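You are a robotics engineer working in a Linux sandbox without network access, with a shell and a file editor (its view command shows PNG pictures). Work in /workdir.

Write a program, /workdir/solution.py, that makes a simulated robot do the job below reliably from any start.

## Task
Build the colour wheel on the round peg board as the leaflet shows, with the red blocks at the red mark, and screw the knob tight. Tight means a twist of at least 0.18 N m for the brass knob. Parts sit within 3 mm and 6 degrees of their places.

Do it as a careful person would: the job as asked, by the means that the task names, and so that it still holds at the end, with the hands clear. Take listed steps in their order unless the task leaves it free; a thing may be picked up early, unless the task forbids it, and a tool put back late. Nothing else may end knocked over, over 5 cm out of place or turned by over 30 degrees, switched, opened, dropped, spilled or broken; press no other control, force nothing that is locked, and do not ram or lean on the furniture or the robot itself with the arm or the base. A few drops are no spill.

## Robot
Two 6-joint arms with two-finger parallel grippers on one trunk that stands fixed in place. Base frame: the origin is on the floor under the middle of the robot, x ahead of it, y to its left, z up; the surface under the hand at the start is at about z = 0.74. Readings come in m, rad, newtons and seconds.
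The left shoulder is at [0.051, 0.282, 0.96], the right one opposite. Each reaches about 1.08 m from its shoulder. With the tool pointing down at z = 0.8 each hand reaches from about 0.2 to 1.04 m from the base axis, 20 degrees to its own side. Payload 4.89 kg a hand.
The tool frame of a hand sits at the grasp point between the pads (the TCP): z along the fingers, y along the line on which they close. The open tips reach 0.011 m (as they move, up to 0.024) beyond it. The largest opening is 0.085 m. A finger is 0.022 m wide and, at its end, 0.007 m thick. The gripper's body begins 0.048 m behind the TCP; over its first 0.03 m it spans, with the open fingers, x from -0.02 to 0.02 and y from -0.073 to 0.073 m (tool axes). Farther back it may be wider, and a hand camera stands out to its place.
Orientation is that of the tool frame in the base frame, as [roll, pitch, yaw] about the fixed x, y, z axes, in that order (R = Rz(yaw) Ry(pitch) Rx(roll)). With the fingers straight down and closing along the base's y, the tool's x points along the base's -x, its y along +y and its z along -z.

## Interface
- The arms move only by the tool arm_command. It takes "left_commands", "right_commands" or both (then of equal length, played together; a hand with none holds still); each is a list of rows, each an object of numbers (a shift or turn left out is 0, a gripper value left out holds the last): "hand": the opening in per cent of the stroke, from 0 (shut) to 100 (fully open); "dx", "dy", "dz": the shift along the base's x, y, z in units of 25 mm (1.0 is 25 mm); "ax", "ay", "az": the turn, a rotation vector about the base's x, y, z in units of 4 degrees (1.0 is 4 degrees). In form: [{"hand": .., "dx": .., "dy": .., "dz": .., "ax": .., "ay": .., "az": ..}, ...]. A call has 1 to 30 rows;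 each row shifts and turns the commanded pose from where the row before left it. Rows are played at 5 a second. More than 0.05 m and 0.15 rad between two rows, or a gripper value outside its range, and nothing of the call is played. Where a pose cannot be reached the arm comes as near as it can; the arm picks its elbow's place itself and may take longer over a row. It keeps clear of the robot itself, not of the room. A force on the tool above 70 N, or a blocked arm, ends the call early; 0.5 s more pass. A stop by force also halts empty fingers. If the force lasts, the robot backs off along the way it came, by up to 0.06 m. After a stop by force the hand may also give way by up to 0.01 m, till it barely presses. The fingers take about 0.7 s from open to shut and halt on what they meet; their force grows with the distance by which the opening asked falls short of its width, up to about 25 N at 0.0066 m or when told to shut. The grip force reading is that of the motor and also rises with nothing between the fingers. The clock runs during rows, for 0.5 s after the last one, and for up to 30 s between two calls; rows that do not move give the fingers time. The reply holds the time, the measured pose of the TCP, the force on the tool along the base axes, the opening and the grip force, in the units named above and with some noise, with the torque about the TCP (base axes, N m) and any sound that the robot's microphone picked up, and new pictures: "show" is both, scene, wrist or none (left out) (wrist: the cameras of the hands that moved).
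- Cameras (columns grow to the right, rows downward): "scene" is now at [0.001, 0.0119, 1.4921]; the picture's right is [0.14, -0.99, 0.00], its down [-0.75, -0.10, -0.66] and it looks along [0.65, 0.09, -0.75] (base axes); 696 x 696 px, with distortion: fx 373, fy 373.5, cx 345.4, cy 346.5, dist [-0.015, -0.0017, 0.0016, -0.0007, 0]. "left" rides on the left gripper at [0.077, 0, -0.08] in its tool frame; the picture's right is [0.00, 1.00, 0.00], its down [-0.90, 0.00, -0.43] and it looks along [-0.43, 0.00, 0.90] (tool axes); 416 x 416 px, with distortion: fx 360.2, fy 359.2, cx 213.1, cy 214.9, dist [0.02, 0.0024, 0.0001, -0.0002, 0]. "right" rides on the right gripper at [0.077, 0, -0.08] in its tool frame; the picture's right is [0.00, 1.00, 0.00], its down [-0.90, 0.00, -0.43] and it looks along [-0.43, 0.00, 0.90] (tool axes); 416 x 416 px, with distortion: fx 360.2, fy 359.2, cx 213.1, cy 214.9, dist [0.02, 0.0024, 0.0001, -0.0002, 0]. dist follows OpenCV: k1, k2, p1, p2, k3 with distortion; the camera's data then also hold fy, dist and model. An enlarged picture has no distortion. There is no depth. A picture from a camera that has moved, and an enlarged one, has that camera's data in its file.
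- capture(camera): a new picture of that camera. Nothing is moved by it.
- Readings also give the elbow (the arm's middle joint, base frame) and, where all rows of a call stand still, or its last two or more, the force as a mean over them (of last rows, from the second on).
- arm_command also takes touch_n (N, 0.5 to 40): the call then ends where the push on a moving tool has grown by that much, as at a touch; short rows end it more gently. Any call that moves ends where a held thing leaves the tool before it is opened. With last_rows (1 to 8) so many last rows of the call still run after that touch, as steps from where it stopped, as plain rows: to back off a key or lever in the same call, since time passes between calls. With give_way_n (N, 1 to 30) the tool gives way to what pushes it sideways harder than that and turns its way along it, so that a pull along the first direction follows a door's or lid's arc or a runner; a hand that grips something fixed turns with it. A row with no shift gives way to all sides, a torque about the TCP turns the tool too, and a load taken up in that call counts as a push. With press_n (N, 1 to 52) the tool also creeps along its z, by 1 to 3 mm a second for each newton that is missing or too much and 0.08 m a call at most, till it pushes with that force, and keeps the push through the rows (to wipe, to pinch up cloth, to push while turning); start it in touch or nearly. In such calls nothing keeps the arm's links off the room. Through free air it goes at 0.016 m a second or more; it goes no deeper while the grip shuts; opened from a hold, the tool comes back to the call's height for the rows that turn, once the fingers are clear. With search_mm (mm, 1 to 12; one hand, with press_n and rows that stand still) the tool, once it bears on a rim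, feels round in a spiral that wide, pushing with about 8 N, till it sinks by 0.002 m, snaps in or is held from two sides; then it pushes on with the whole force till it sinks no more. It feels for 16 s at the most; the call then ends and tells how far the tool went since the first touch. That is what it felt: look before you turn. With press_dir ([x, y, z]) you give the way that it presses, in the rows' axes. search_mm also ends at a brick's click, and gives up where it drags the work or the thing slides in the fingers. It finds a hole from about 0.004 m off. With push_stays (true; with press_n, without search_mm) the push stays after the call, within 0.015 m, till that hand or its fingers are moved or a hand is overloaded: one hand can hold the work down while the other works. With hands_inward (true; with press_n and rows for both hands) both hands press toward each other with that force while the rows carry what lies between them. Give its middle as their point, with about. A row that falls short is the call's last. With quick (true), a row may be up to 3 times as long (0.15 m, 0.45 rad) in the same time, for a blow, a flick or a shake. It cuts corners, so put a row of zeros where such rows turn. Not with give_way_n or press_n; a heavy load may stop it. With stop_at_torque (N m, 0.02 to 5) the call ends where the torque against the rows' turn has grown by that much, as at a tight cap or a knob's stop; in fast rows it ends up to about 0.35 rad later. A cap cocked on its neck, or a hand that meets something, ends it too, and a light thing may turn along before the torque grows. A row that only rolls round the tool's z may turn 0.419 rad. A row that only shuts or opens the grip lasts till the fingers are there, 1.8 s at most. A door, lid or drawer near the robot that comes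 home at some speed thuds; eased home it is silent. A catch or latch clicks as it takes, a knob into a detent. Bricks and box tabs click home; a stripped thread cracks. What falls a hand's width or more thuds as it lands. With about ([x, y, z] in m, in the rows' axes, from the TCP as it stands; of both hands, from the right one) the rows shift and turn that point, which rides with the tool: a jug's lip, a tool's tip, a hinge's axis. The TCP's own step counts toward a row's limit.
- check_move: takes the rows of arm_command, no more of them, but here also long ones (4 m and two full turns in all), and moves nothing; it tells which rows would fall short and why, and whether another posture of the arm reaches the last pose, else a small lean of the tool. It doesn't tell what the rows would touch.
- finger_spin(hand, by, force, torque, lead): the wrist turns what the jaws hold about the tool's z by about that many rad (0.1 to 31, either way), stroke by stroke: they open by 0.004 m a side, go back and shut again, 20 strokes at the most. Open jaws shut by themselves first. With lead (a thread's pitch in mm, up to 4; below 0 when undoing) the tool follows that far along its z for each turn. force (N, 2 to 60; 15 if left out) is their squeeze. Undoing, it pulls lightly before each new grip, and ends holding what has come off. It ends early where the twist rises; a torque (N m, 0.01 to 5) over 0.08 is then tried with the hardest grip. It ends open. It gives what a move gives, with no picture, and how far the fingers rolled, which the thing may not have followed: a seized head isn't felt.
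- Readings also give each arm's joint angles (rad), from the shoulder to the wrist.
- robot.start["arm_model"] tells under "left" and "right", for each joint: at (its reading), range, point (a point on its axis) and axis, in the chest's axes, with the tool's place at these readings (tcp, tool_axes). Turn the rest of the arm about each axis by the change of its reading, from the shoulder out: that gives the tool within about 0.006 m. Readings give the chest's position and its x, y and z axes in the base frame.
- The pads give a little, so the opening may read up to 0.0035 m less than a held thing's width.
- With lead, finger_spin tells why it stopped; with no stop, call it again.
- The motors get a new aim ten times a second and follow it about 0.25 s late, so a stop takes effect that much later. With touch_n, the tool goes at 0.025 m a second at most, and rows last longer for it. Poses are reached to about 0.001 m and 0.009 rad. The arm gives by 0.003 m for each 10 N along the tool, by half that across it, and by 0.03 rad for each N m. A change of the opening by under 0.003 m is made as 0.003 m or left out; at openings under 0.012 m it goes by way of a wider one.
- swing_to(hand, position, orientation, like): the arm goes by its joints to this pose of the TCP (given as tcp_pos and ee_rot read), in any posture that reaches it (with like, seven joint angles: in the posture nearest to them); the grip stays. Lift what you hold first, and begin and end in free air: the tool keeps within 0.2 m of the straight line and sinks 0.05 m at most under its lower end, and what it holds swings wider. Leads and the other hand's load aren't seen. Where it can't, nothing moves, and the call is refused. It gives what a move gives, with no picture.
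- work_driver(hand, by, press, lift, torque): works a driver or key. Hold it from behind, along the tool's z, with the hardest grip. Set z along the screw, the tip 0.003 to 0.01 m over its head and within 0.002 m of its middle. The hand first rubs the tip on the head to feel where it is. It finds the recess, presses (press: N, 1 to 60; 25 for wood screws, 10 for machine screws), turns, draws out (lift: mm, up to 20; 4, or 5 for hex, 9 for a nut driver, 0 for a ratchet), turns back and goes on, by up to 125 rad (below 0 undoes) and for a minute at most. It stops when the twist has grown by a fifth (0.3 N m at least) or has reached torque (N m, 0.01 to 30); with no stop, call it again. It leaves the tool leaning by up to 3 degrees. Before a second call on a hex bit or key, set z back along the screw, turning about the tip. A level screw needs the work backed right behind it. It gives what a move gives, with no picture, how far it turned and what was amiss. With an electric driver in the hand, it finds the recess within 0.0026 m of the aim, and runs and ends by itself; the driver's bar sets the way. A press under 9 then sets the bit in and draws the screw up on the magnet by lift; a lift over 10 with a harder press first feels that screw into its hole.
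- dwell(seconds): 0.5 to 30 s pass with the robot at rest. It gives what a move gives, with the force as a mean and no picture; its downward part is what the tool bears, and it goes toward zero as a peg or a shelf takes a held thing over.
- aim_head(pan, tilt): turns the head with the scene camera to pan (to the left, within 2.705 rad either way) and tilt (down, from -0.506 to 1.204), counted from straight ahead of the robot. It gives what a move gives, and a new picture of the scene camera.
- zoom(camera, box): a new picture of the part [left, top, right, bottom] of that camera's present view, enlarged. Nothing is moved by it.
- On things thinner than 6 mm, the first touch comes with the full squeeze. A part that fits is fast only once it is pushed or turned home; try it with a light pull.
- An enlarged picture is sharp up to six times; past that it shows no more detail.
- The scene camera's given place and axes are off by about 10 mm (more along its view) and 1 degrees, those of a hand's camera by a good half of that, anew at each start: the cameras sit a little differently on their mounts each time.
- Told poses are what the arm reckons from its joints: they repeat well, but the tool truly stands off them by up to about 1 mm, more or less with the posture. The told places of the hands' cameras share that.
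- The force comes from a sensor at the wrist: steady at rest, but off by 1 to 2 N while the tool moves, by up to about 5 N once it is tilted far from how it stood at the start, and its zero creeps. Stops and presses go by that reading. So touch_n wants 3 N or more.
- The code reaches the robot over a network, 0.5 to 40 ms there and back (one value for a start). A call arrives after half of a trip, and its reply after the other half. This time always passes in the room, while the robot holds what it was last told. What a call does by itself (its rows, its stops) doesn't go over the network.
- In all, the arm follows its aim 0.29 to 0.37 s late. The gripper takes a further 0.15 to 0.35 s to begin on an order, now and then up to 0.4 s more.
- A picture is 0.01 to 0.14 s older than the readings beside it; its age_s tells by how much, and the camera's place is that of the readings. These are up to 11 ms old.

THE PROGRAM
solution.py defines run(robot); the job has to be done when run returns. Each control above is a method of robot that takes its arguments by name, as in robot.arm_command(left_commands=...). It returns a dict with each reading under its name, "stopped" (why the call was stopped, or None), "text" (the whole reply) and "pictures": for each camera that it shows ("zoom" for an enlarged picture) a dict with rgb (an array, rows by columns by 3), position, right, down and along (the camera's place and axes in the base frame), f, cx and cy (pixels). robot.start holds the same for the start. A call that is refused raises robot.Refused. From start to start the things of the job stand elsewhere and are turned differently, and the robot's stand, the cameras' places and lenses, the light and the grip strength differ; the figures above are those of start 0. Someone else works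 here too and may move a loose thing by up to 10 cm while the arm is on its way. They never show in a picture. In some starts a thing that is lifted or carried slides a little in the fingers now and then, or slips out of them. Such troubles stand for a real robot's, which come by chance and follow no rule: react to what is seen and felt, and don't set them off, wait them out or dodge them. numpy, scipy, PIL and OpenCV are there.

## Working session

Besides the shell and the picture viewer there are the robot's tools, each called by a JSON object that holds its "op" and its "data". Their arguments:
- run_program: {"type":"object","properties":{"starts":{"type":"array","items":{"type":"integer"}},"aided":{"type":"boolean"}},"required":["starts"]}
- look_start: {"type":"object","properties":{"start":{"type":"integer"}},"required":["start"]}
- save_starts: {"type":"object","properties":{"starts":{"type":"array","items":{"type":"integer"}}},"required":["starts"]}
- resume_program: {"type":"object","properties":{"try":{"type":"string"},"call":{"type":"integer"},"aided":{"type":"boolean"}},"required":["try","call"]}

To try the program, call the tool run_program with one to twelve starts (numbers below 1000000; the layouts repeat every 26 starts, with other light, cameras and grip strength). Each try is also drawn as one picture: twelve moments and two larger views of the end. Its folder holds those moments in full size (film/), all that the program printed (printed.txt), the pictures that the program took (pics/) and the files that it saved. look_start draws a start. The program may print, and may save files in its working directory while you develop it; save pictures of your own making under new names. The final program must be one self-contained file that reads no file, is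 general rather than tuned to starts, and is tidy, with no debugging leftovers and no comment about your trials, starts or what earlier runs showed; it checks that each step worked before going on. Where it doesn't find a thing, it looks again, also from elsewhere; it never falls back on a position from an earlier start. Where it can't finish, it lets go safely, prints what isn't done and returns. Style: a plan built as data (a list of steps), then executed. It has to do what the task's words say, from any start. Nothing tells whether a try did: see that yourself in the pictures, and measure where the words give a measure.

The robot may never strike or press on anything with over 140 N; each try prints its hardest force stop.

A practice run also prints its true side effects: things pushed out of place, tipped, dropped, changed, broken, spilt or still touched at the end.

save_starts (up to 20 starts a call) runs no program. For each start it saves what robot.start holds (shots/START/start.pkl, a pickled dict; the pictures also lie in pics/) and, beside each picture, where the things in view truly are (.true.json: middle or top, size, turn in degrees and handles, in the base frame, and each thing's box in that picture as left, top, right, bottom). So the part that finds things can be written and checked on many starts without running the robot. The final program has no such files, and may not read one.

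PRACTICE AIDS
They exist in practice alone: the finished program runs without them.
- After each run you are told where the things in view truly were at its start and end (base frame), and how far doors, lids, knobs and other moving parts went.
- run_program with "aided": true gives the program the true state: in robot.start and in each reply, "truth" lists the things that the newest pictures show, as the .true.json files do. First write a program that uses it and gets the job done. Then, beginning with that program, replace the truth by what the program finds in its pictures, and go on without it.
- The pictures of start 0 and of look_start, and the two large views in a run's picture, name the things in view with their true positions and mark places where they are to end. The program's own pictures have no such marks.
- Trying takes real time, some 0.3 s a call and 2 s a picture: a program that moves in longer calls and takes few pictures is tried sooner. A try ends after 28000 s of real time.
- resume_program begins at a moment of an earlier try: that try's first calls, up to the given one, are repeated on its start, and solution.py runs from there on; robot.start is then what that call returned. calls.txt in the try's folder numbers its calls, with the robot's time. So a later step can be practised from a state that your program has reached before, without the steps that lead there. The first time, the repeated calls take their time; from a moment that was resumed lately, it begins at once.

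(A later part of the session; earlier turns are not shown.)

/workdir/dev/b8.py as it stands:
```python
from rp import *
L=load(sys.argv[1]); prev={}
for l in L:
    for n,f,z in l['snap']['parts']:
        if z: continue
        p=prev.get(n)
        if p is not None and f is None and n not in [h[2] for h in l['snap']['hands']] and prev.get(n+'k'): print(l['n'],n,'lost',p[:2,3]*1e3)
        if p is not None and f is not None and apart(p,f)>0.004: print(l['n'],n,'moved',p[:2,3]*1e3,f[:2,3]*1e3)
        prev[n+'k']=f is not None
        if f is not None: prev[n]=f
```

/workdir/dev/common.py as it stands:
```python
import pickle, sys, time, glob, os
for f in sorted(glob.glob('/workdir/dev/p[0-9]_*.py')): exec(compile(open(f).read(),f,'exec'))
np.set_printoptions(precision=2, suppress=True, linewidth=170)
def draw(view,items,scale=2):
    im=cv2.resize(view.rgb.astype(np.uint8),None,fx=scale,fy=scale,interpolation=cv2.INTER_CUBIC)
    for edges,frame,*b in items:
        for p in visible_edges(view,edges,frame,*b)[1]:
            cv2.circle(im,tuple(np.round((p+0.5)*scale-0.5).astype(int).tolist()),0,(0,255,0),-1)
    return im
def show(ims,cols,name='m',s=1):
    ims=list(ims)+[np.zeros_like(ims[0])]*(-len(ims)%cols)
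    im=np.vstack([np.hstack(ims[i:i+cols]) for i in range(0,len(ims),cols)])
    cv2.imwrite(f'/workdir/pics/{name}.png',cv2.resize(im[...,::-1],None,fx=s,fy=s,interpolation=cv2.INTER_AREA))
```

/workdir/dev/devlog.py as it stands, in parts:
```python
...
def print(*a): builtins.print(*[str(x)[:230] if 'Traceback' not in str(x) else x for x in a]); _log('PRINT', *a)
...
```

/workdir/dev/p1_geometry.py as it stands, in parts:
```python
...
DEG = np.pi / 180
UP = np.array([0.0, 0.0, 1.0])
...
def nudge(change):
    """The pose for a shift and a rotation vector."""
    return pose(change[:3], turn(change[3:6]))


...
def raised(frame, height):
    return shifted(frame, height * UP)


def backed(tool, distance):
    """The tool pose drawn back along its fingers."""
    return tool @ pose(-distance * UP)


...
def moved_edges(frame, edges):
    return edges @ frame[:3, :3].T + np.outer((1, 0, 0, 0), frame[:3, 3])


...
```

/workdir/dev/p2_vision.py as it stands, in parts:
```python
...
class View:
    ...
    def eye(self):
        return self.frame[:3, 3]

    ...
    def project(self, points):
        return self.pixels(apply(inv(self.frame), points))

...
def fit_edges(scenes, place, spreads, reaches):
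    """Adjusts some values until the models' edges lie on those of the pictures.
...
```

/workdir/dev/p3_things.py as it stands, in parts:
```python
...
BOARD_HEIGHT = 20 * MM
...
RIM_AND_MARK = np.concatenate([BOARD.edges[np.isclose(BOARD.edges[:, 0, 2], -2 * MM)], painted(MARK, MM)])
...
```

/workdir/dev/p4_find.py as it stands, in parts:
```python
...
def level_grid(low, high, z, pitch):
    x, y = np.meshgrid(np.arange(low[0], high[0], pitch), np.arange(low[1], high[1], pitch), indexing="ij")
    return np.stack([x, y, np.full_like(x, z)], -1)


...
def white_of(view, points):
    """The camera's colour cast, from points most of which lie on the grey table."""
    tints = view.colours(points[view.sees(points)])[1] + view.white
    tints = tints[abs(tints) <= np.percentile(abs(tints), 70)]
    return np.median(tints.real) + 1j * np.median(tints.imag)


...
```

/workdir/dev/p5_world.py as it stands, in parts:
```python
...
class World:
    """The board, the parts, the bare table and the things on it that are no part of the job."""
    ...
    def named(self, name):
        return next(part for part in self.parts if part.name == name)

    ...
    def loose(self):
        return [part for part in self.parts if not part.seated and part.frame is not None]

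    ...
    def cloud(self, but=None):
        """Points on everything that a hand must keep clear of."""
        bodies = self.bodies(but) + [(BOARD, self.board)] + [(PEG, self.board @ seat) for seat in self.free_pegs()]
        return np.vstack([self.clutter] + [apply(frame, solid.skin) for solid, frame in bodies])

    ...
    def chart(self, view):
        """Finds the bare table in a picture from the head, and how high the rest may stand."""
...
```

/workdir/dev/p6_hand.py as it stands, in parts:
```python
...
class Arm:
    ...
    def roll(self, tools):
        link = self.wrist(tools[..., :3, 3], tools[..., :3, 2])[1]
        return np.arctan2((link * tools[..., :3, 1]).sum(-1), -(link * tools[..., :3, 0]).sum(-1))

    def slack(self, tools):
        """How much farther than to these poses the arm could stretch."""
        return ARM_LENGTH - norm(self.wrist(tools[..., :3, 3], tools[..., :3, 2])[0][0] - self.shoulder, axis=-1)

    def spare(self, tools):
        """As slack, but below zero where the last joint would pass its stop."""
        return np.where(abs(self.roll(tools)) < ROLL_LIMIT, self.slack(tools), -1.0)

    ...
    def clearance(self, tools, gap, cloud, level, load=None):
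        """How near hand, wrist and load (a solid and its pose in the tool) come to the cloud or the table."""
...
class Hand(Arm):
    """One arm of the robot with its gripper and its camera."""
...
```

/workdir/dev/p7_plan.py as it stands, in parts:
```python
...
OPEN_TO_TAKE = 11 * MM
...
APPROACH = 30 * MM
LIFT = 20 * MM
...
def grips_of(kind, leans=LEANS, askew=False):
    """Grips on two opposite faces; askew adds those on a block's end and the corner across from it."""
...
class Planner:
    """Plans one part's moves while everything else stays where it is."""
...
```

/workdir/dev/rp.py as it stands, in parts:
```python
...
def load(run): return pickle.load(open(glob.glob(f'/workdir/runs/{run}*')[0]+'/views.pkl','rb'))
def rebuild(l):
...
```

```bash
cd /workdir/runs; grep -v -e "  board True" -e "  seat" 013_start1/log.txt | cut -c1-200 | tail -75; echo; tail -22 013_start4/log.txt | cut -c1-250; grep -h -e "  seat" 013_start*/log.txt | awk '{printf "%s ", $7}'
```

```text
[204 261s] STOP arm_command stopped in row 2 (left hand): it sank and bears again, or is held from two sides; the commanded pose is now th [[0.9092, 0.2334, 0.7945]]
[204 261s] TEXT ['the left tool went since the first touch: [-0.0006, -0.0002, -0.0001]']
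[204 268s]   insert True -1.2 mm F [0.2, -0.2, 0.5] aim-tool [ 0.  0. -0.] mm [ 0.  0. -0.] deg
[207 271s] PRINT the deep blue block does not look seated
[207 271s] TAKE deep purple block [755.69 492.93 740.37] left lean -15 w 36 to [0.86 0.26]
[215 285s]   hold [-0.08 -0.58  0.04] mm [ 0.34  0.05 -0.01] deg gap 0.0365 sup 0.96
[217 289s]   insert True 0.3 mm F [0.4, 0.6, 0.8] aim-tool [ 0.06 -0.43 -0.24] mm [-0.03  0.05  0.12] deg
[220 292s] TAKE deep pink block [956.84 401.48 740.37] left lean -15 w 36 to [0.8  0.24]
[228 303s]   hold [-0.08  0.4  -0.69] mm [-0.3   0.07 -0.12] deg gap 0.0365 sup 0.88
[230 307s]   insert True 0.2 mm F [-2.0, -2.9, 0.9] aim-tool [-0.68 -0.01  0.02] mm [ 0.11 -0.1  -0.17] deg
[233 309s] TAKE pale red block [ 993.24 -112.23  740.37] right lean 35 w 32 to [0.81 0.18]
[242 325s]   hold [ 0.14  5.79 -1.32] mm [12.44  0.05 -0.14] deg gap 0.0319 sup 1.00
[244 326s] STOP arm_command stopped in row 13 (right hand): the force on the tool changed by as much as was asked; the commanded pose now  [[0.8063, 0.1639, 0.8185]]
[245 330s] STOP arm_command stopped in row 2 (right hand): it sank and bears again, or is held from two sides; the commanded pose is now t [[0.8041, 0.1635, 0.8095]]
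[245 330s] TEXT ['the right tool went since the first touch: [-0.0016, -0.0004, -0.0087]']
[245 340s]   insert True 2.3 mm F [1.4, -0.1, 0.6] aim-tool [-0. -0.  0.] mm [-0.  0.  0.] deg
[248 344s] TAKE pale orange block [940.14 -33.52 740.37] right lean 35 w 32 to [ 0.66 -0.15]
[256 354s]   hold [ 0.36 -0.04 -0.86] mm [ 0.02 -0.01 -0.03] deg gap 0.0319 sup 1.00
[261 360s] TAKE pale orange block [ 660.39 -150.03  740.37] left lean 35 w 32 to [0.82 0.14]
[270 378s]   hold [ 0.12  0.76 -1.47] mm [ 0.   -0.   -0.02] deg gap 0.0319 sup 0.94
[272 379s] STOP arm_command stopped in row 12 (left hand): the force on the tool changed by as much as was asked; the commanded pose now l [[0.8122, 0.1511, 0.8174]]
[273 382s] STOP arm_command stopped in row 2 (left hand): it sank and bears again, or is held from two sides; the commanded pose is now th [[0.8107, 0.1507, 0.809]]
[273 382s] TEXT ['the left tool went since the first touch: [-0.0013, -0.0005, -0.0084]']
[273 388s]   insert True -0.5 mm F [1.6, 0.8, 1.0] aim-tool [ 0.  0. -0.] mm [-0.  0. -0.] deg
[276 391s] TAKE pale yellow block [638.28 -44.37 740.37] left lean 15 w 32 to [ 0.65 -0.12]
[284 402s]   hold [-0.06 -0.23 -0.44] mm [ 0.18 -0.01 -0.03] deg gap 0.0319 sup 1.00
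[289 408s] TAKE pale yellow block [ 645.4  -120.13  740.37] left lean -35 w 32 to [0.85 0.13]
[297 419s]   hold [-0.05  0.15  0.26] mm [-0.15  0.03 -0.  ] deg gap 0.0319 sup 0.96
[299 423s]   insert True 0.4 mm F [0.7, 0.7, 0.4] aim-tool [-0.15 -0.21  0.01] mm [-0.14 -0.14 -0.06] deg
[302 426s] TAKE pale green block [731.26 -98.24 740.37] left lean 35 w 32 to [0.88 0.14]
[310 438s]   hold [ 0.24  0.39 -2.76] mm [ 0.01 -0.   -0.01] deg gap 0.0319 sup 0.94
[312 442s]   astray left [ 1.33  0.35 -1.26] mm [0.36 0.18 0.06] deg slack 117
[312 442s]   insert True 1.8 mm F [-0.3, 2.5, 3.8] aim-tool [ 1.33  0.35 -1.26] mm [0.36 0.18 0.06] deg
[315 445s] TAKE pale teal block [776.6  -25.92 740.37] left lean 0 w 32 to [ 0.78 -0.04]
[323 455s]   hold [-0.35  0.36 -1.22] mm [ 0.26  0.02 -0.13] deg gap 0.0319 sup 0.95
[325 458s]   astray left [ 0.14  0.62 -2.48] mm [-0.09  0.14  0.05] deg slack 67
[328 460s] TAKE pale teal block [780.71 -44.79 740.37] left lean 35 w 32 to [0.9  0.17]
[336 474s]   hold [ 0.11  0.09 -0.2 ] mm [-0.   -0.01  0.01] deg gap 0.0319 sup 1.00
[338 478s]   insert True 0.2 mm F [0.5, 0.2, -0.8] aim-tool [-0.03  0.46  0.14] mm [ 0.3   0.12 -0.01] deg
[341 481s] TAKE pale blue block [718.74  -3.   740.37] left lean 35 w 32 to [0.89 0.21]
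[349 498s]   hold [-0.19 -0.09 -0.76] mm [-0.    0.01 -0.08] deg gap 0.0319 sup 0.97
[351 502s]   insert True -0.7 mm F [1.5, 0.8, -0.9] aim-tool [-0.44 -0.29  0.63] mm [ 0.03  0.12 -0.22] deg
[354 505s] TAKE pale purple block [851.43  -1.53 740.37] left lean -35 w 32 to [0.86 0.22]
[362 516s]   hold [-0.24 -0.46 -0.08] mm [0.22 0.04 0.03] deg gap 0.0319 sup 0.99
[364 521s]   insert True -0.1 mm F [1.5, 1.5, 0.2] aim-tool [-0.44 -0.05  0.36] mm [ 0.01 -0.18  0.13] deg
[367 524s] TAKE pale pink block [ 851.23 -142.47  740.37] right lean 0 w 32 to [ 0.84 -0.12]
[375 536s] STOP arm_command stopped in row 3 (right hand): the held thing left the tool; the commanded pose is now the measured one [[0.8395, -0.1196, 0.8311]]
[375 537s] PRINT fit the pale pink block: stopped in row 3 (right hand): the held thing left the tool; the commanded pose is now the measured one
[377 539s] TAKE pale pink block [ 830.08 -137.89  740.37] left lean -35 w 32 to [0.82 0.21]
[386 556s]   hold [-0.05 -0.61 -3.68] mm [ 2.32 -0.04 -0.03] deg gap 0.0319 sup 0.98
[388 560s]   insert True -0.7 mm F [-0.2, 2.2, 1.0] aim-tool [-0.38 -0.18  0.52] mm [-0.01 -0.08  0.2 ] deg
[391 563s] TAKE black hub [ 836.54 -258.    740.37] right lean 35 w 57 to [0.85 0.17]
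[400 578s]   hold [ 0.23 -0.53 -0.79] mm [-0.02  0.    0.01] deg gap 0.0578 sup 1.00
[402 585s]   insert True -0.5 mm F [0.9, 0.5, -1.2] aim-tool [-0.05  0.29  0.27] mm [-0.06  0.17  0.29] deg
[405 588s] TAKE grey disc [ 991.96 -225.03  740.37] right lean 35 w 48 to [0.85 0.17]
[413 599s]   hold [-0.07 -0.31 -0.45] mm [-0.01  0.01  0.01] deg gap 0.0479 sup 1.00
[415 604s]   insert True 0.3 mm F [-0.1, 0.4, -1.6] aim-tool [ 0.21 -0.1  -0.36] mm [-0.26  0.16 -0.14] deg
[418 606s] TAKE white disc [647.59  81.97 740.37] left lean 0 w 38 to [0.85 0.17]
[426 624s] PRINT fit the white disc: the fingers missed the white disc
[426 624s] TAKE white disc [647.9   81.96 740.37] left lean 0 w 38 to [0.85 0.17]
[428 626s] PRINT fit the white disc: the white disc is not where it was
[428 626s] TAKE white disc [658.37 141.92 740.37] left lean 0 w 38 to [0.85 0.17]
[436 637s]   hold [ 0.18 -0.19 -0.37] mm [-0.13 -0.08 -0.  ] deg gap 0.038 sup 1.00
[438 641s]   insert True 0.2 mm F [-0.2, 0.3, 0.1] aim-tool [-0.1   0.11 -0.09] mm [0.07 0.14 0.17] deg
[441 644s] TAKE brass knob [ 738.94 -172.31  740.37] left lean 0 w 26 to [0.85 0.17]
[449 654s]   hold [-0.1   0.19  0.79] mm [ 0.01  0.   -0.  ] deg gap 0.0251 sup 1.00
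[451 655s] STOP arm_command stopped in row 7 (left hand): the force on the tool changed by as much as was asked; the commanded pose now li [[0.8526, 0.1743, 0.863]]
[451 657s]   insert True 9.1 mm F [-0.3, 0.5, 1.0] aim-tool [0. 0. 0.] mm [-0. -0.  0.] deg
[452 657s] TEXT ['fingers rolled: 17.628', 'strokes: 7']
[453 726s] TEXT ['fingers rolled: 15.708', 'strokes: 6']
[454 795s] STOP finger_spin the twist at the wrist rose to the torque asked for []
[454 795s] TEXT ['fingers rolled: 3.508', 'strokes: 4', 'stopped: the twist at the wrist rose to the torque asked for']
[471 849s]   twist 0.27 [851.7 175.4 856.7]
[475 854s] PRINT The wheel is built and the knob is tight.
[475 854s] PRINT cpu 25 s, robot 854 s, 475 calls

[91 112s]   insert True 0.3 mm F [0.1, 0.3, -0.9] aim-tool [-0.22  0.09 -0.12] mm [-0.05 -0.19 -0.05] deg
[94 115s]   board True [ 0.03 -0.16  0.01] mm [ 0.    0.   -0.01] deg sup 0.91 n 554
[94 115s]   seat deep orange block 1.28 sup 1.00 n 115 [-0.19 -0.09 -0.85 -0.54 -0.58 -0.07]
[94 115s] TAKE deep yellow block [1018.67  358.48  740.35] left lean -15 w 36 to [0.71 0.27]
[102 126s]   hold [-0.14 -0.83 -1.2 ] mm [0.23 0.02 0.03] deg gap 0.0363 sup 0.99
[107 131s] TAKE deep yellow block [703.96 270.88 740.35] left lean 15 w 36 to [ 0.88 -0.02]
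[115 144s]   hold [-0.12  0.15 -0.17] mm [-0.15 -0.01  0.06] deg gap 0.0363 sup 0.93
[115 144s]   board True [-0.53  0.41 -0.2 ] mm [0.   0.   0.02] deg sup 0.83 n 262
[117 148s]   insert True 0.1 mm F [-0.2, -0.4, -0.2] aim-tool [ 0.12 -0.21 -0.25] mm [-0.11  0.26 -0.08] deg
[120 151s]   board True [-0.06  0.12 -0.01] mm [ 0.    0.   -0.14] deg sup 0.80 n 472
[120 151s]   seat deep yellow block 1.4 sup 0.98 n 103 [-0.02  0.09  0.82 -0.53 -0.65  0.55]
[120 151s] TAKE deep green block [804.45 264.8  740.35] right lean 45 w 36 to [0.94 0.01]
[129 167s]   hold [ 0.22 -0.01  0.01] mm [ 0.   -0.01 -0.04] deg gap 0.0363 sup 1.00
[129 167s]   board True [-0.52  0.93 -0.25] mm [ 0.    0.   -0.05] deg sup 0.89 n 235
[131 170s]   insert True 0.1 mm F [-1.1, -0.1, 1.7] aim-tool [ 0.27  0.04 -0.14] mm [ 0.04  0.23 -0.17] deg
[134 174s]   board True [ 0.07  0.26 -0.08] mm [ 0.    0.   -0.02] deg sup 0.88 n 414
[134 174s]   seat deep green block 0.32 sup 0.97 n 117 [-0.02 -0.17  0.27 -0.07  0.01 -0.01]
[134 174s] TAKE deep teal block [884.57 358.2  740.35] left lean 45 w 36 to [0.96 0.06]
[142 189s] STOP arm_command stopped in row 7 (left hand): the held thing left the tool; the commanded pose is now the measured one [[0.9494, 0.1099, 0.8426]]
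[142 191s] PRINT fit the deep teal block: stopped in row 7 (left hand): the held thing left the tool; the commanded pose is now the measured one
[225 281s] PRINT Stopped, the deep teal block is not to be found. Not done: fit the deep teal block; fit the deep blue block; fit the deep purple block; fit the deep pink block; fit the pale red block; fit the pale orange block; fit the pale yellow b
[225 281s] PRINT cpu 13 s, robot 281 s, 225 calls
0.97 1.81 0.95 0.94 0.47 4.81 1.06 0.61 0.35 0.83 0.42 1.43 0.52 0.85 0.62 0.31 sup sup sup sup 1.24 2.09 1.76 1.46 0.5 1.04 0.64 1.56 0.78 0.99 1.86 1.74 0.85 0.66 0.63 1.44 sup sup sup sup 1.5 1.13 1.53 1.29 0.21 0.68 0.62 0.86 0.79 1.28 1.4 0.32 
```

```bash
cd /workdir/dev; python3 rp.py 013_start4 112 160 5 0.8 raw
```

```text
(no output)
```

View /workdir/pics/m.png

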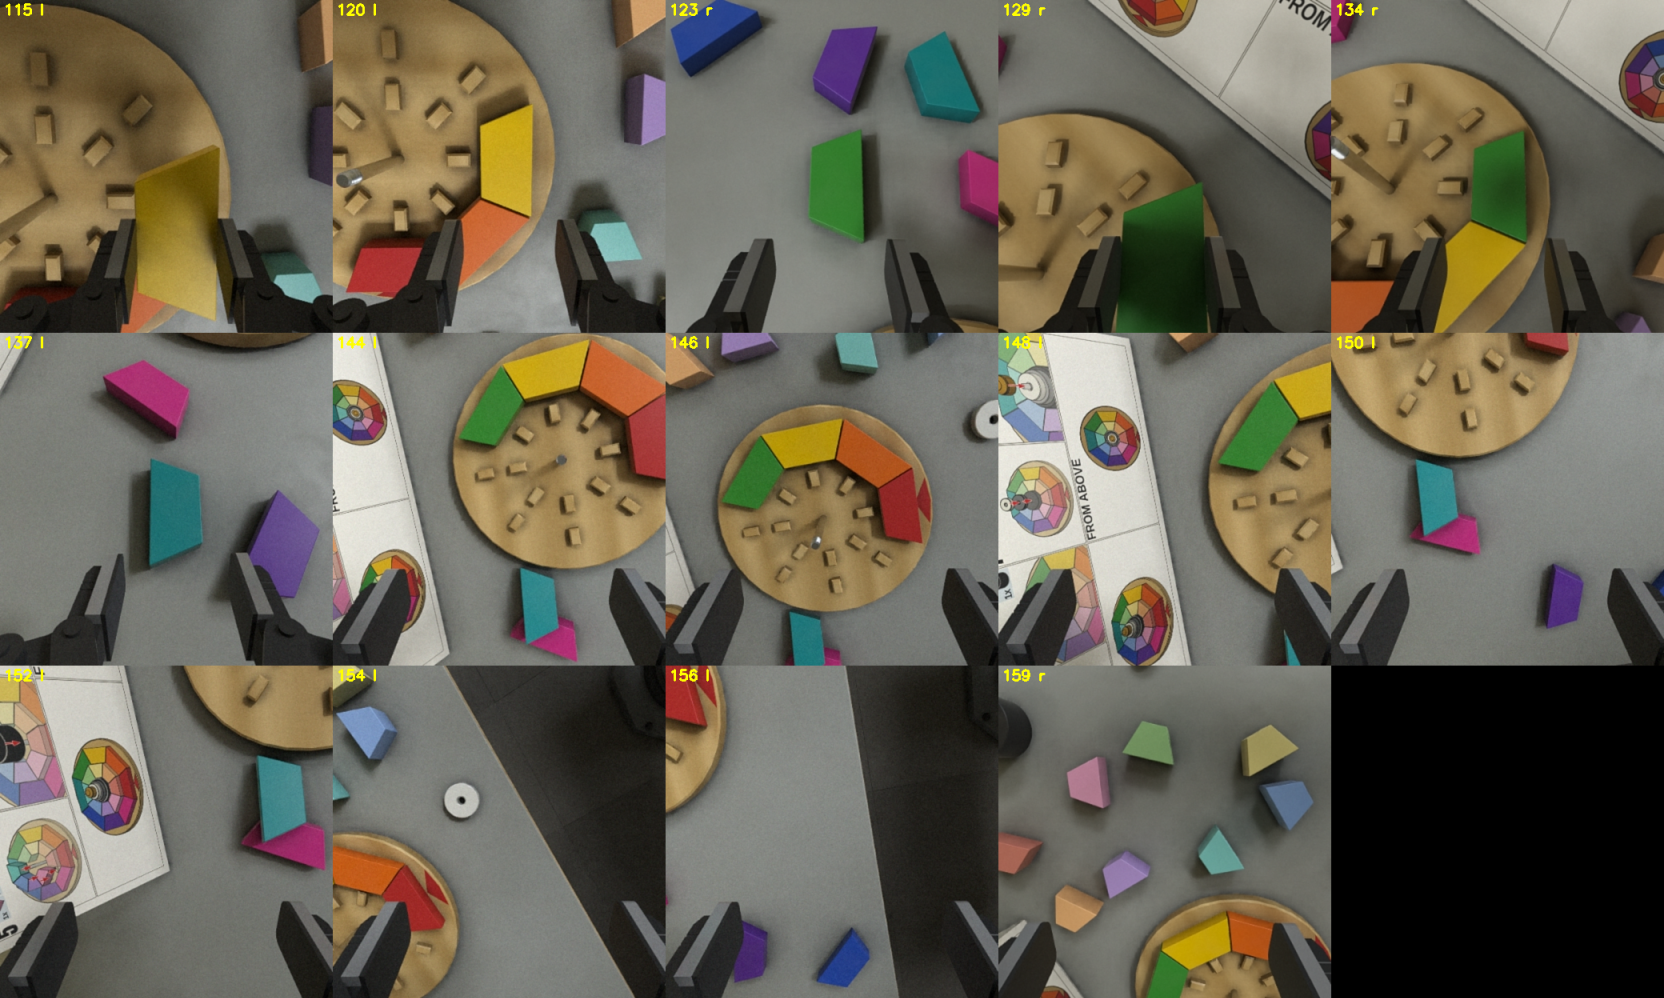

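```bash
cd /workdir/dev; grep -A11 "TAKE deep blue" ../runs/013_start1/log.txt | cut -c1-220; cat > b12.py <<'EOF'
from rp import *
class Rb:
    Refused=KeyError
    def __init__(s,i): s.start=pickle.load(open(f'/workdir/shots/{i}/start.pkl','rb'))
def state(run,n=None):
    d=glob.glob(f'/workdir/runs/{run}*')[0]; fs=sorted(glob.glob(d+'/state_*.pkl'),key=lambda f:int(f.split('_')[-1][:-4]))
    sn,cl,bare,top=pickle.load(open(fs[-1] if n is None else d+f'/state_{n}.pkl','rb'))
    w=World(); w.level,w.board,w.clutter,w.bare,w.top=sn['level'],sn['board'],cl,bare,top
    for p,(_,f,z) in zip(w.parts,sn['parts']): p.frame,p.seated=f,z
    r=Rb(0); rd=dict(r.start); return w,[Hand(s,r,rd) for s in ('left','right')]
if __name__=='__main__':
    w,hands=state('013_start3'); p=w.named('pale red block'); pl=Planner(w,hands,p); h=hands[1]
    for g in grips_of(p.kind,askew=True):
        t=p.frame@g.tool; sp=min(h.spare(raised(t,LIFT)),h.spare(backed(t,APPROACH)))
        if h.slack(t)>-0.03: print('%.0f'%(g.width*1e3),t[:3,2],'slack %.0f spare %.0f roll %.1f'%(h.slack(t)*1e3,sp*1e3,h.roll(t)),'clear %.1f / %.1f'%tuple(1e3*h.clearance([t],g.width+OPEN_TO_TAKE,c,w.level) for c in (pl.cloud,w.clutter)))
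    import matplotlib; matplotlib.use('Agg'); import matplotlib.pyplot as P
    P.figure(figsize=(12,7)); P.scatter(-w.bare[:,1],w.bare[:,0],s=1,c='g'); c=w.cloud(); c=c[np.argsort(c[:,2])]; P.scatter(-c[:,1],c[:,0],s=4,c=c[:,2]); P.axis('equal'); P.colorbar(); P.savefig('../pics/a.png')
EOF
python3 b12.py; python3 rp.py 013_start1 196 207 3 1.3
```

```text
[193 244s] TAKE deep blue block [661.61 464.63 740.37] left lean 15 w 36 to [0.91 0.23]
[200 257s]   astray left [-1.06 -1.26 -0.65] mm [0.17 0.   0.03] deg slack 99
[201 257s]   hold [ 0.44 -0.11 -1.46] mm [-0.12 -0.02  0.21] deg gap 0.0365 sup 0.95
[201 257s]   board True [ 0.13 -0.12 -0.03] mm [ 0.    0.   -0.01] deg sup 0.88 n 233
[203 258s] STOP arm_command stopped in row 9 (left hand): the force on the tool changed by as much as was asked; the commanded pose now li [[0.91, 0.2331, 0.8004]]
[204 261s] STOP arm_command stopped in row 2 (left hand): it sank and bears again, or is held from two sides; the commanded pose is now th [[0.9092, 0.2334, 0.7945]]
[204 261s] TEXT ['the left tool went since the first touch: [-0.0006, -0.0002, -0.0001]']
[204 268s]   insert True -1.2 mm F [0.2, -0.2, 0.5] aim-tool [ 0.  0. -0.] mm [ 0.  0. -0.] deg
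[207 271s]   board True [ 0.29 -0.14  0.31] mm [ 0.    0.   -0.22] deg sup 0.89 n 453
[207 271s]   seat deep blue block 4.81 sup 1.00 n 105 [-0.08 -0.24  2.72  2.92 -0.01 -0.41]
[207 271s] PRINT the deep blue block does not look seated
[207 271s] TAKE deep purple block [755.69 492.93 740.37] left lean -15 w 36 to [0.86 0.26]Traceback (most recent call last):
  File "/workdir/dev/b12.py", line 14, in <module>
    t=p.frame@g.tool; sp=min(h.spare(raised(t,LIFT)),h.spare(backed(t,APPROACH)))
      ~~~~~~~^~~~~~~
ValueError: matmul: Input operand 0 does not have enough dimensions (has 0, gufunc core with signature (n?,k),(k,m?)->(n?,m?) requires 1)
```

View /workdir/pics/m.png

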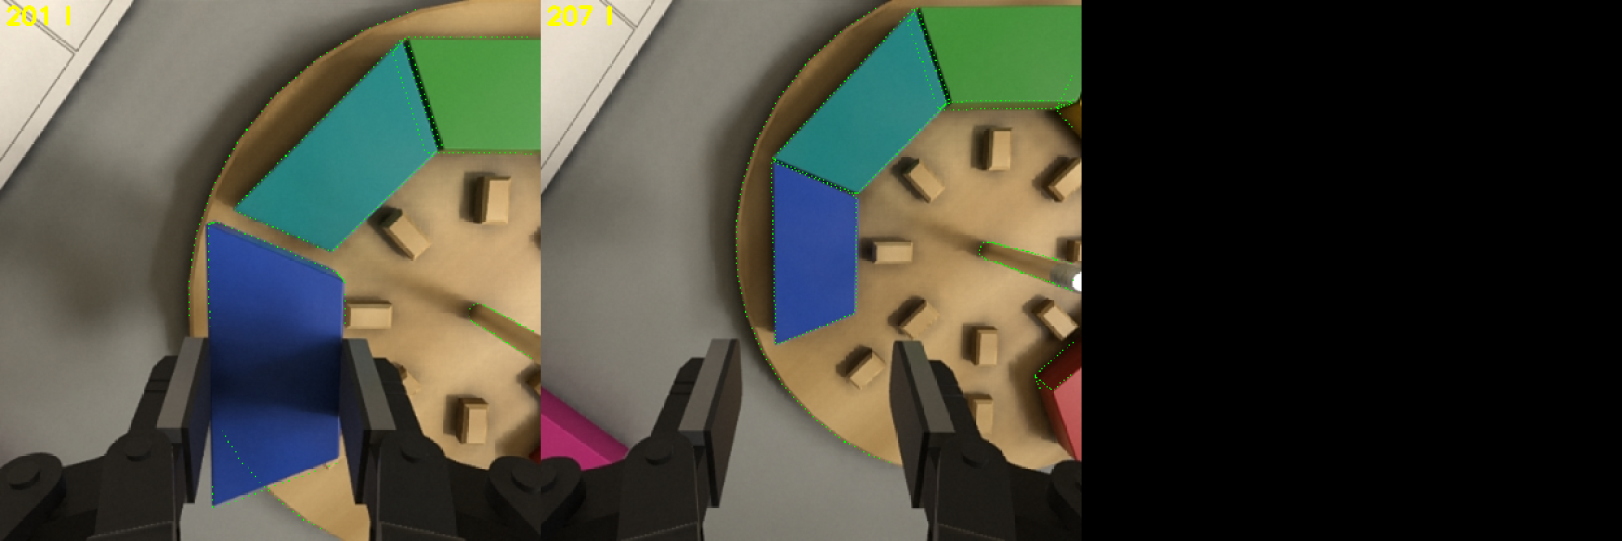

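```bash
cd /workdir/dev; python3 b8.py 013_start3; tail -5 ../runs/013_start3/log.txt | cut -c1-200; sed -i "s/p=w.named('pale red block'); pl/p=w.named('pale red block'); p.frame=flat(1.012,-.153,w.level,187*DEG); pl/" b12.py; python3 b12.py;  python3 rp.py 013_start3 36 100 6 0.66
```

```text
[198 260s]   insert True 0.4 mm F [1.5, -0.8, -0.4] aim-tool [-0.42 -0.2  -0.15] mm [ 0.01 -0.14  0.02] deg
[201 262s]   board True [-0.19  0.43  0.12] mm [ 0.    0.   -0.06] deg sup 0.80 n 420
[201 262s]   seat deep pink block 0.86 sup 0.99 n 115 [-0.09  0.24  0.36 -0.75  0.12 -0.19]
[211 271s] PRINT Stopped, no hand can get at the pale red block. Not done: fit the pale red block; fit the pale orange block; fit the pale yellow block; fit the pale green block; fit the pale teal blo
[211 271s] PRINT cpu 15 s, robot 271 s, 211 calls
46 [ 0.25 -0.07 -0.97] slack -1 spare -2 roll -2.7 clear -1.8 / -1.8
46 [ 0.41 -0.11 -0.91] slack 30 spare 30 roll -2.7 clear -3.9 / -3.9
46 [ 0.55 -0.15 -0.82] slack 52 spare 53 roll -2.7 clear -9.6 / -9.6
46 [ 0.68 -0.19 -0.71] slack 66 spare 68 roll -2.8 clear -9.6 / -9.6
46 [ 0.25 -0.07 -0.97] slack -1 spare -2 roll 0.4 clear -1.8 / -1.8
46 [ 0.41 -0.11 -0.91] slack 30 spare 30 roll 0.4 clear -3.9 / -3.9
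46 [ 0.55 -0.15 -0.82] slack 52 spare 53 roll 0.4 clear -9.6 / -9.6
46 [ 0.68 -0.19 -0.71] slack 66 spare 68 roll 0.4 clear -9.6 / -9.6
46 [ 0.23  0.13 -0.97] slack 6 spare 5 roll 2.8 clear -2.0 / -2.0
46 [ 0.37  0.21 -0.91] slack 43 spare 42 roll 2.8 clear -5.3 / -5.3
46 [ 0.5   0.28 -0.82] slack 70 spare 71 roll 2.8 clear -9.7 / -9.7
46 [ 0.62  0.35 -0.71] slack 89 spare 91 roll 2.8 clear -15.1 / -15.1
46 [ 0.23  0.13 -0.97] slack 6 spare 5 roll -0.4 clear -2.0 / -2.0
46 [ 0.37  0.21 -0.91] slack 43 spare 42 roll -0.4 clear -5.3 / -5.3
46 [ 0.5   0.28 -0.82] slack 70 spare 71 roll -0.4 clear -9.7 / -9.7
46 [ 0.62  0.35 -0.71] slack 89 spare 91 roll -0.3 clear -15.1 / -15.1Traceback (most recent call last):
  File "/workdir/dev/b12.py", line 16, in <module>
    import matplotlib; matplotlib.use('Agg'); import matplotlib.pyplot as P
    ^^^^^^^^^^^^^^^^^
ModuleNotFoundError: No module named 'matplotlib'
```

View /workdir/pics/a.png

```text
The path /workdir/pics/a.png does not exist. Please provide a valid path.
```

View /workdir/pics/m.png

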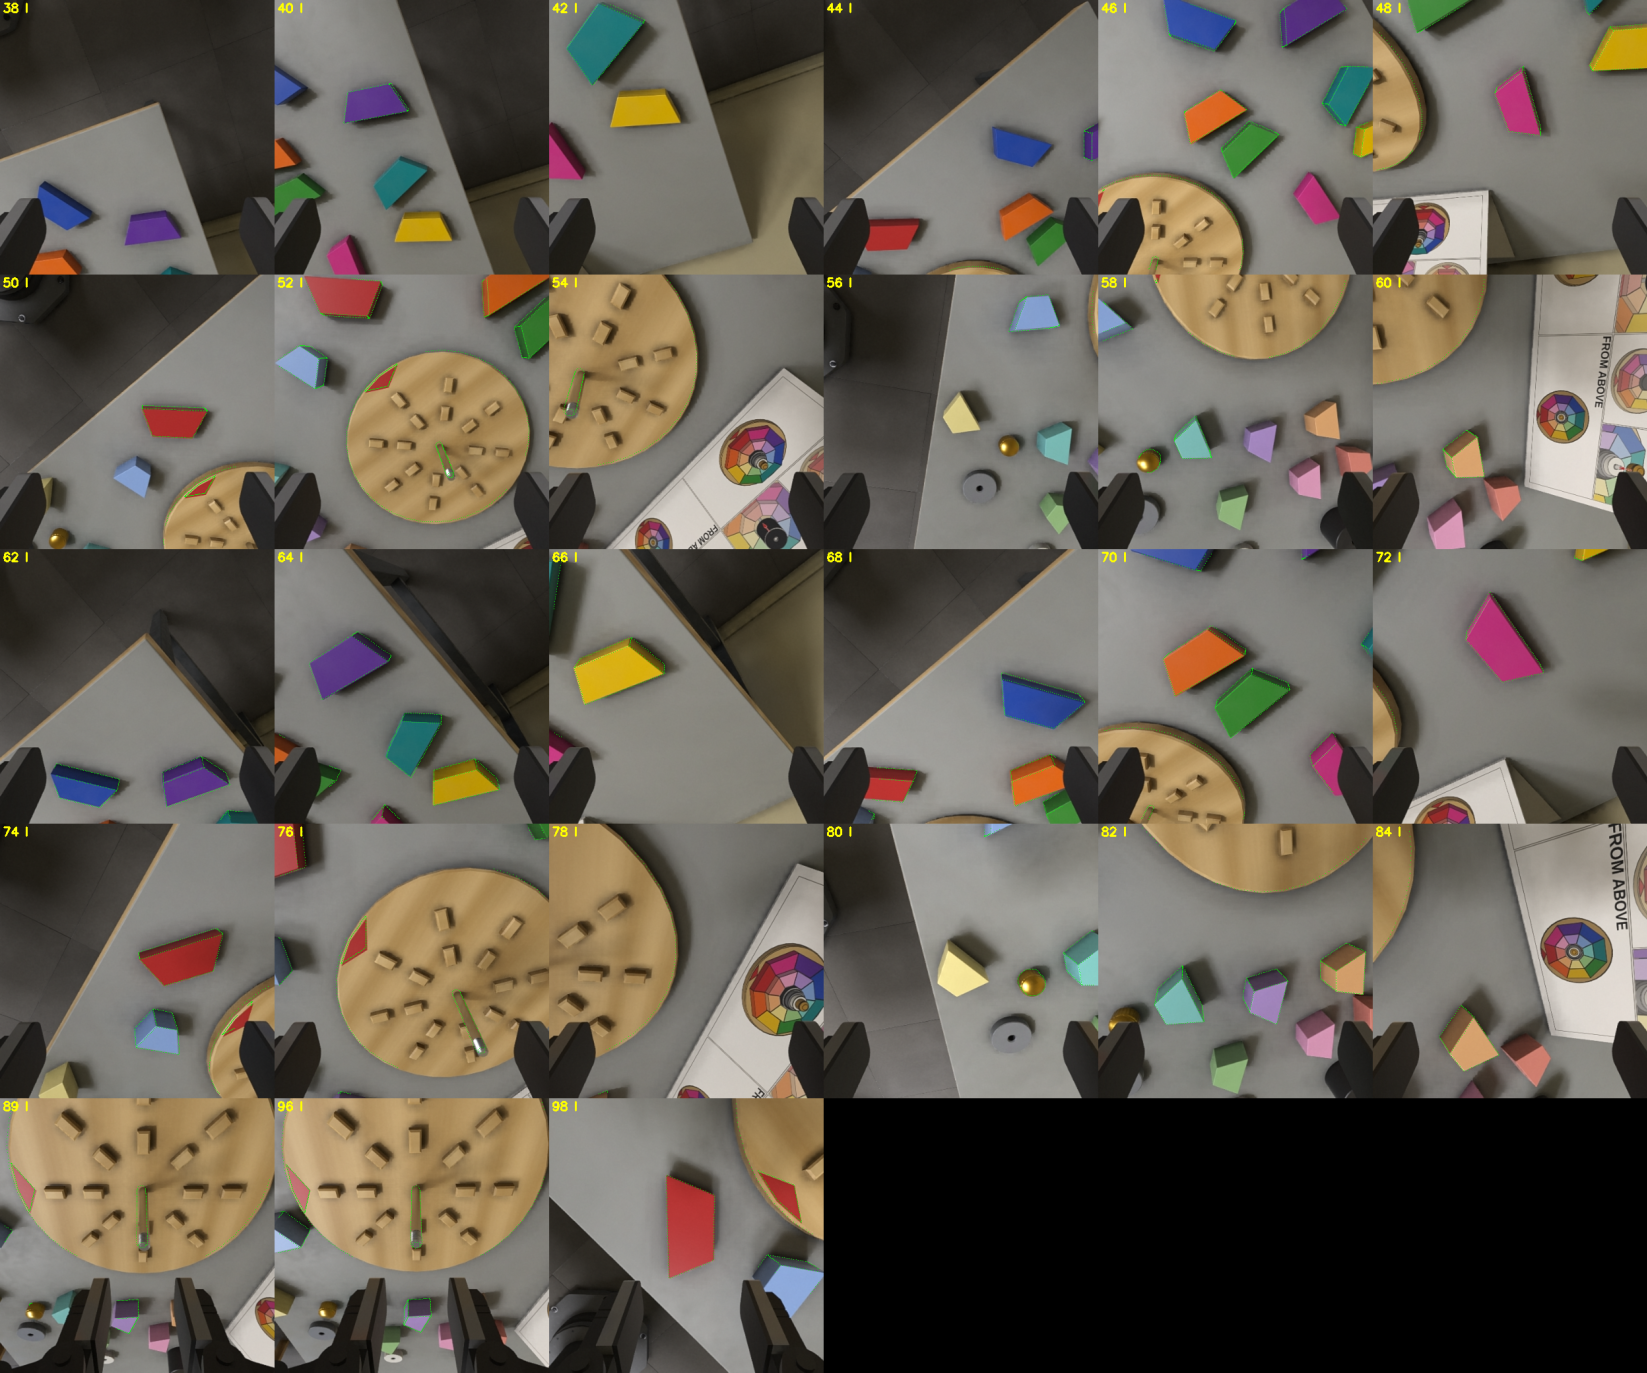

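```bash
cd /workdir/dev; sed -i '/matplotlib/d; /P.figure/d' b12.py; cat > b13.py <<'EOF'
from rp import *
ims=[]
for run in sys.argv[1:]:
    zs=[l for l in load(run) if l['cam']=='scene' and 'dist' not in l['pic']]
    for l in zs[1:3]:
        w,v,_=rebuild(l); point=w.board[:3,3]-BOARD_HEIGHT*UP
        v.white=white_of(v,level_grid(point-(0.15,0.4,0),point+(0.15,0.4,0),point[2],0.01).reshape(-1,3))
        if w.loose():
            edges=np.concatenate([moved_edges(w.board,RIM_AND_MARK)]+[moved_edges(p.frame,p.kind.solid.edges[::2]) for p in w.loose()])
            fit_edges([(v,edges,())],lambda q:[(v.told@nudge(q),np.eye(4))],[0.01]*3+[DEG]*3,(22,16,10,6,3,2))
        w.chart(v); im=v.rgb.astype(np.uint8).copy()
        for pts,c in ((w.top,(255,0,0)),(w.bare,(0,255,0))):
            for q in v.project(pts): cv2.circle(im,tuple(q.round().astype(int).tolist()),1,c,-1)
        ims.append(im[120:520])
show(ims,2,s=1.2)
EOF
python3 b13.py 013_start1 013_start2 013_start3 013_start4
```

```text
(no output)
```

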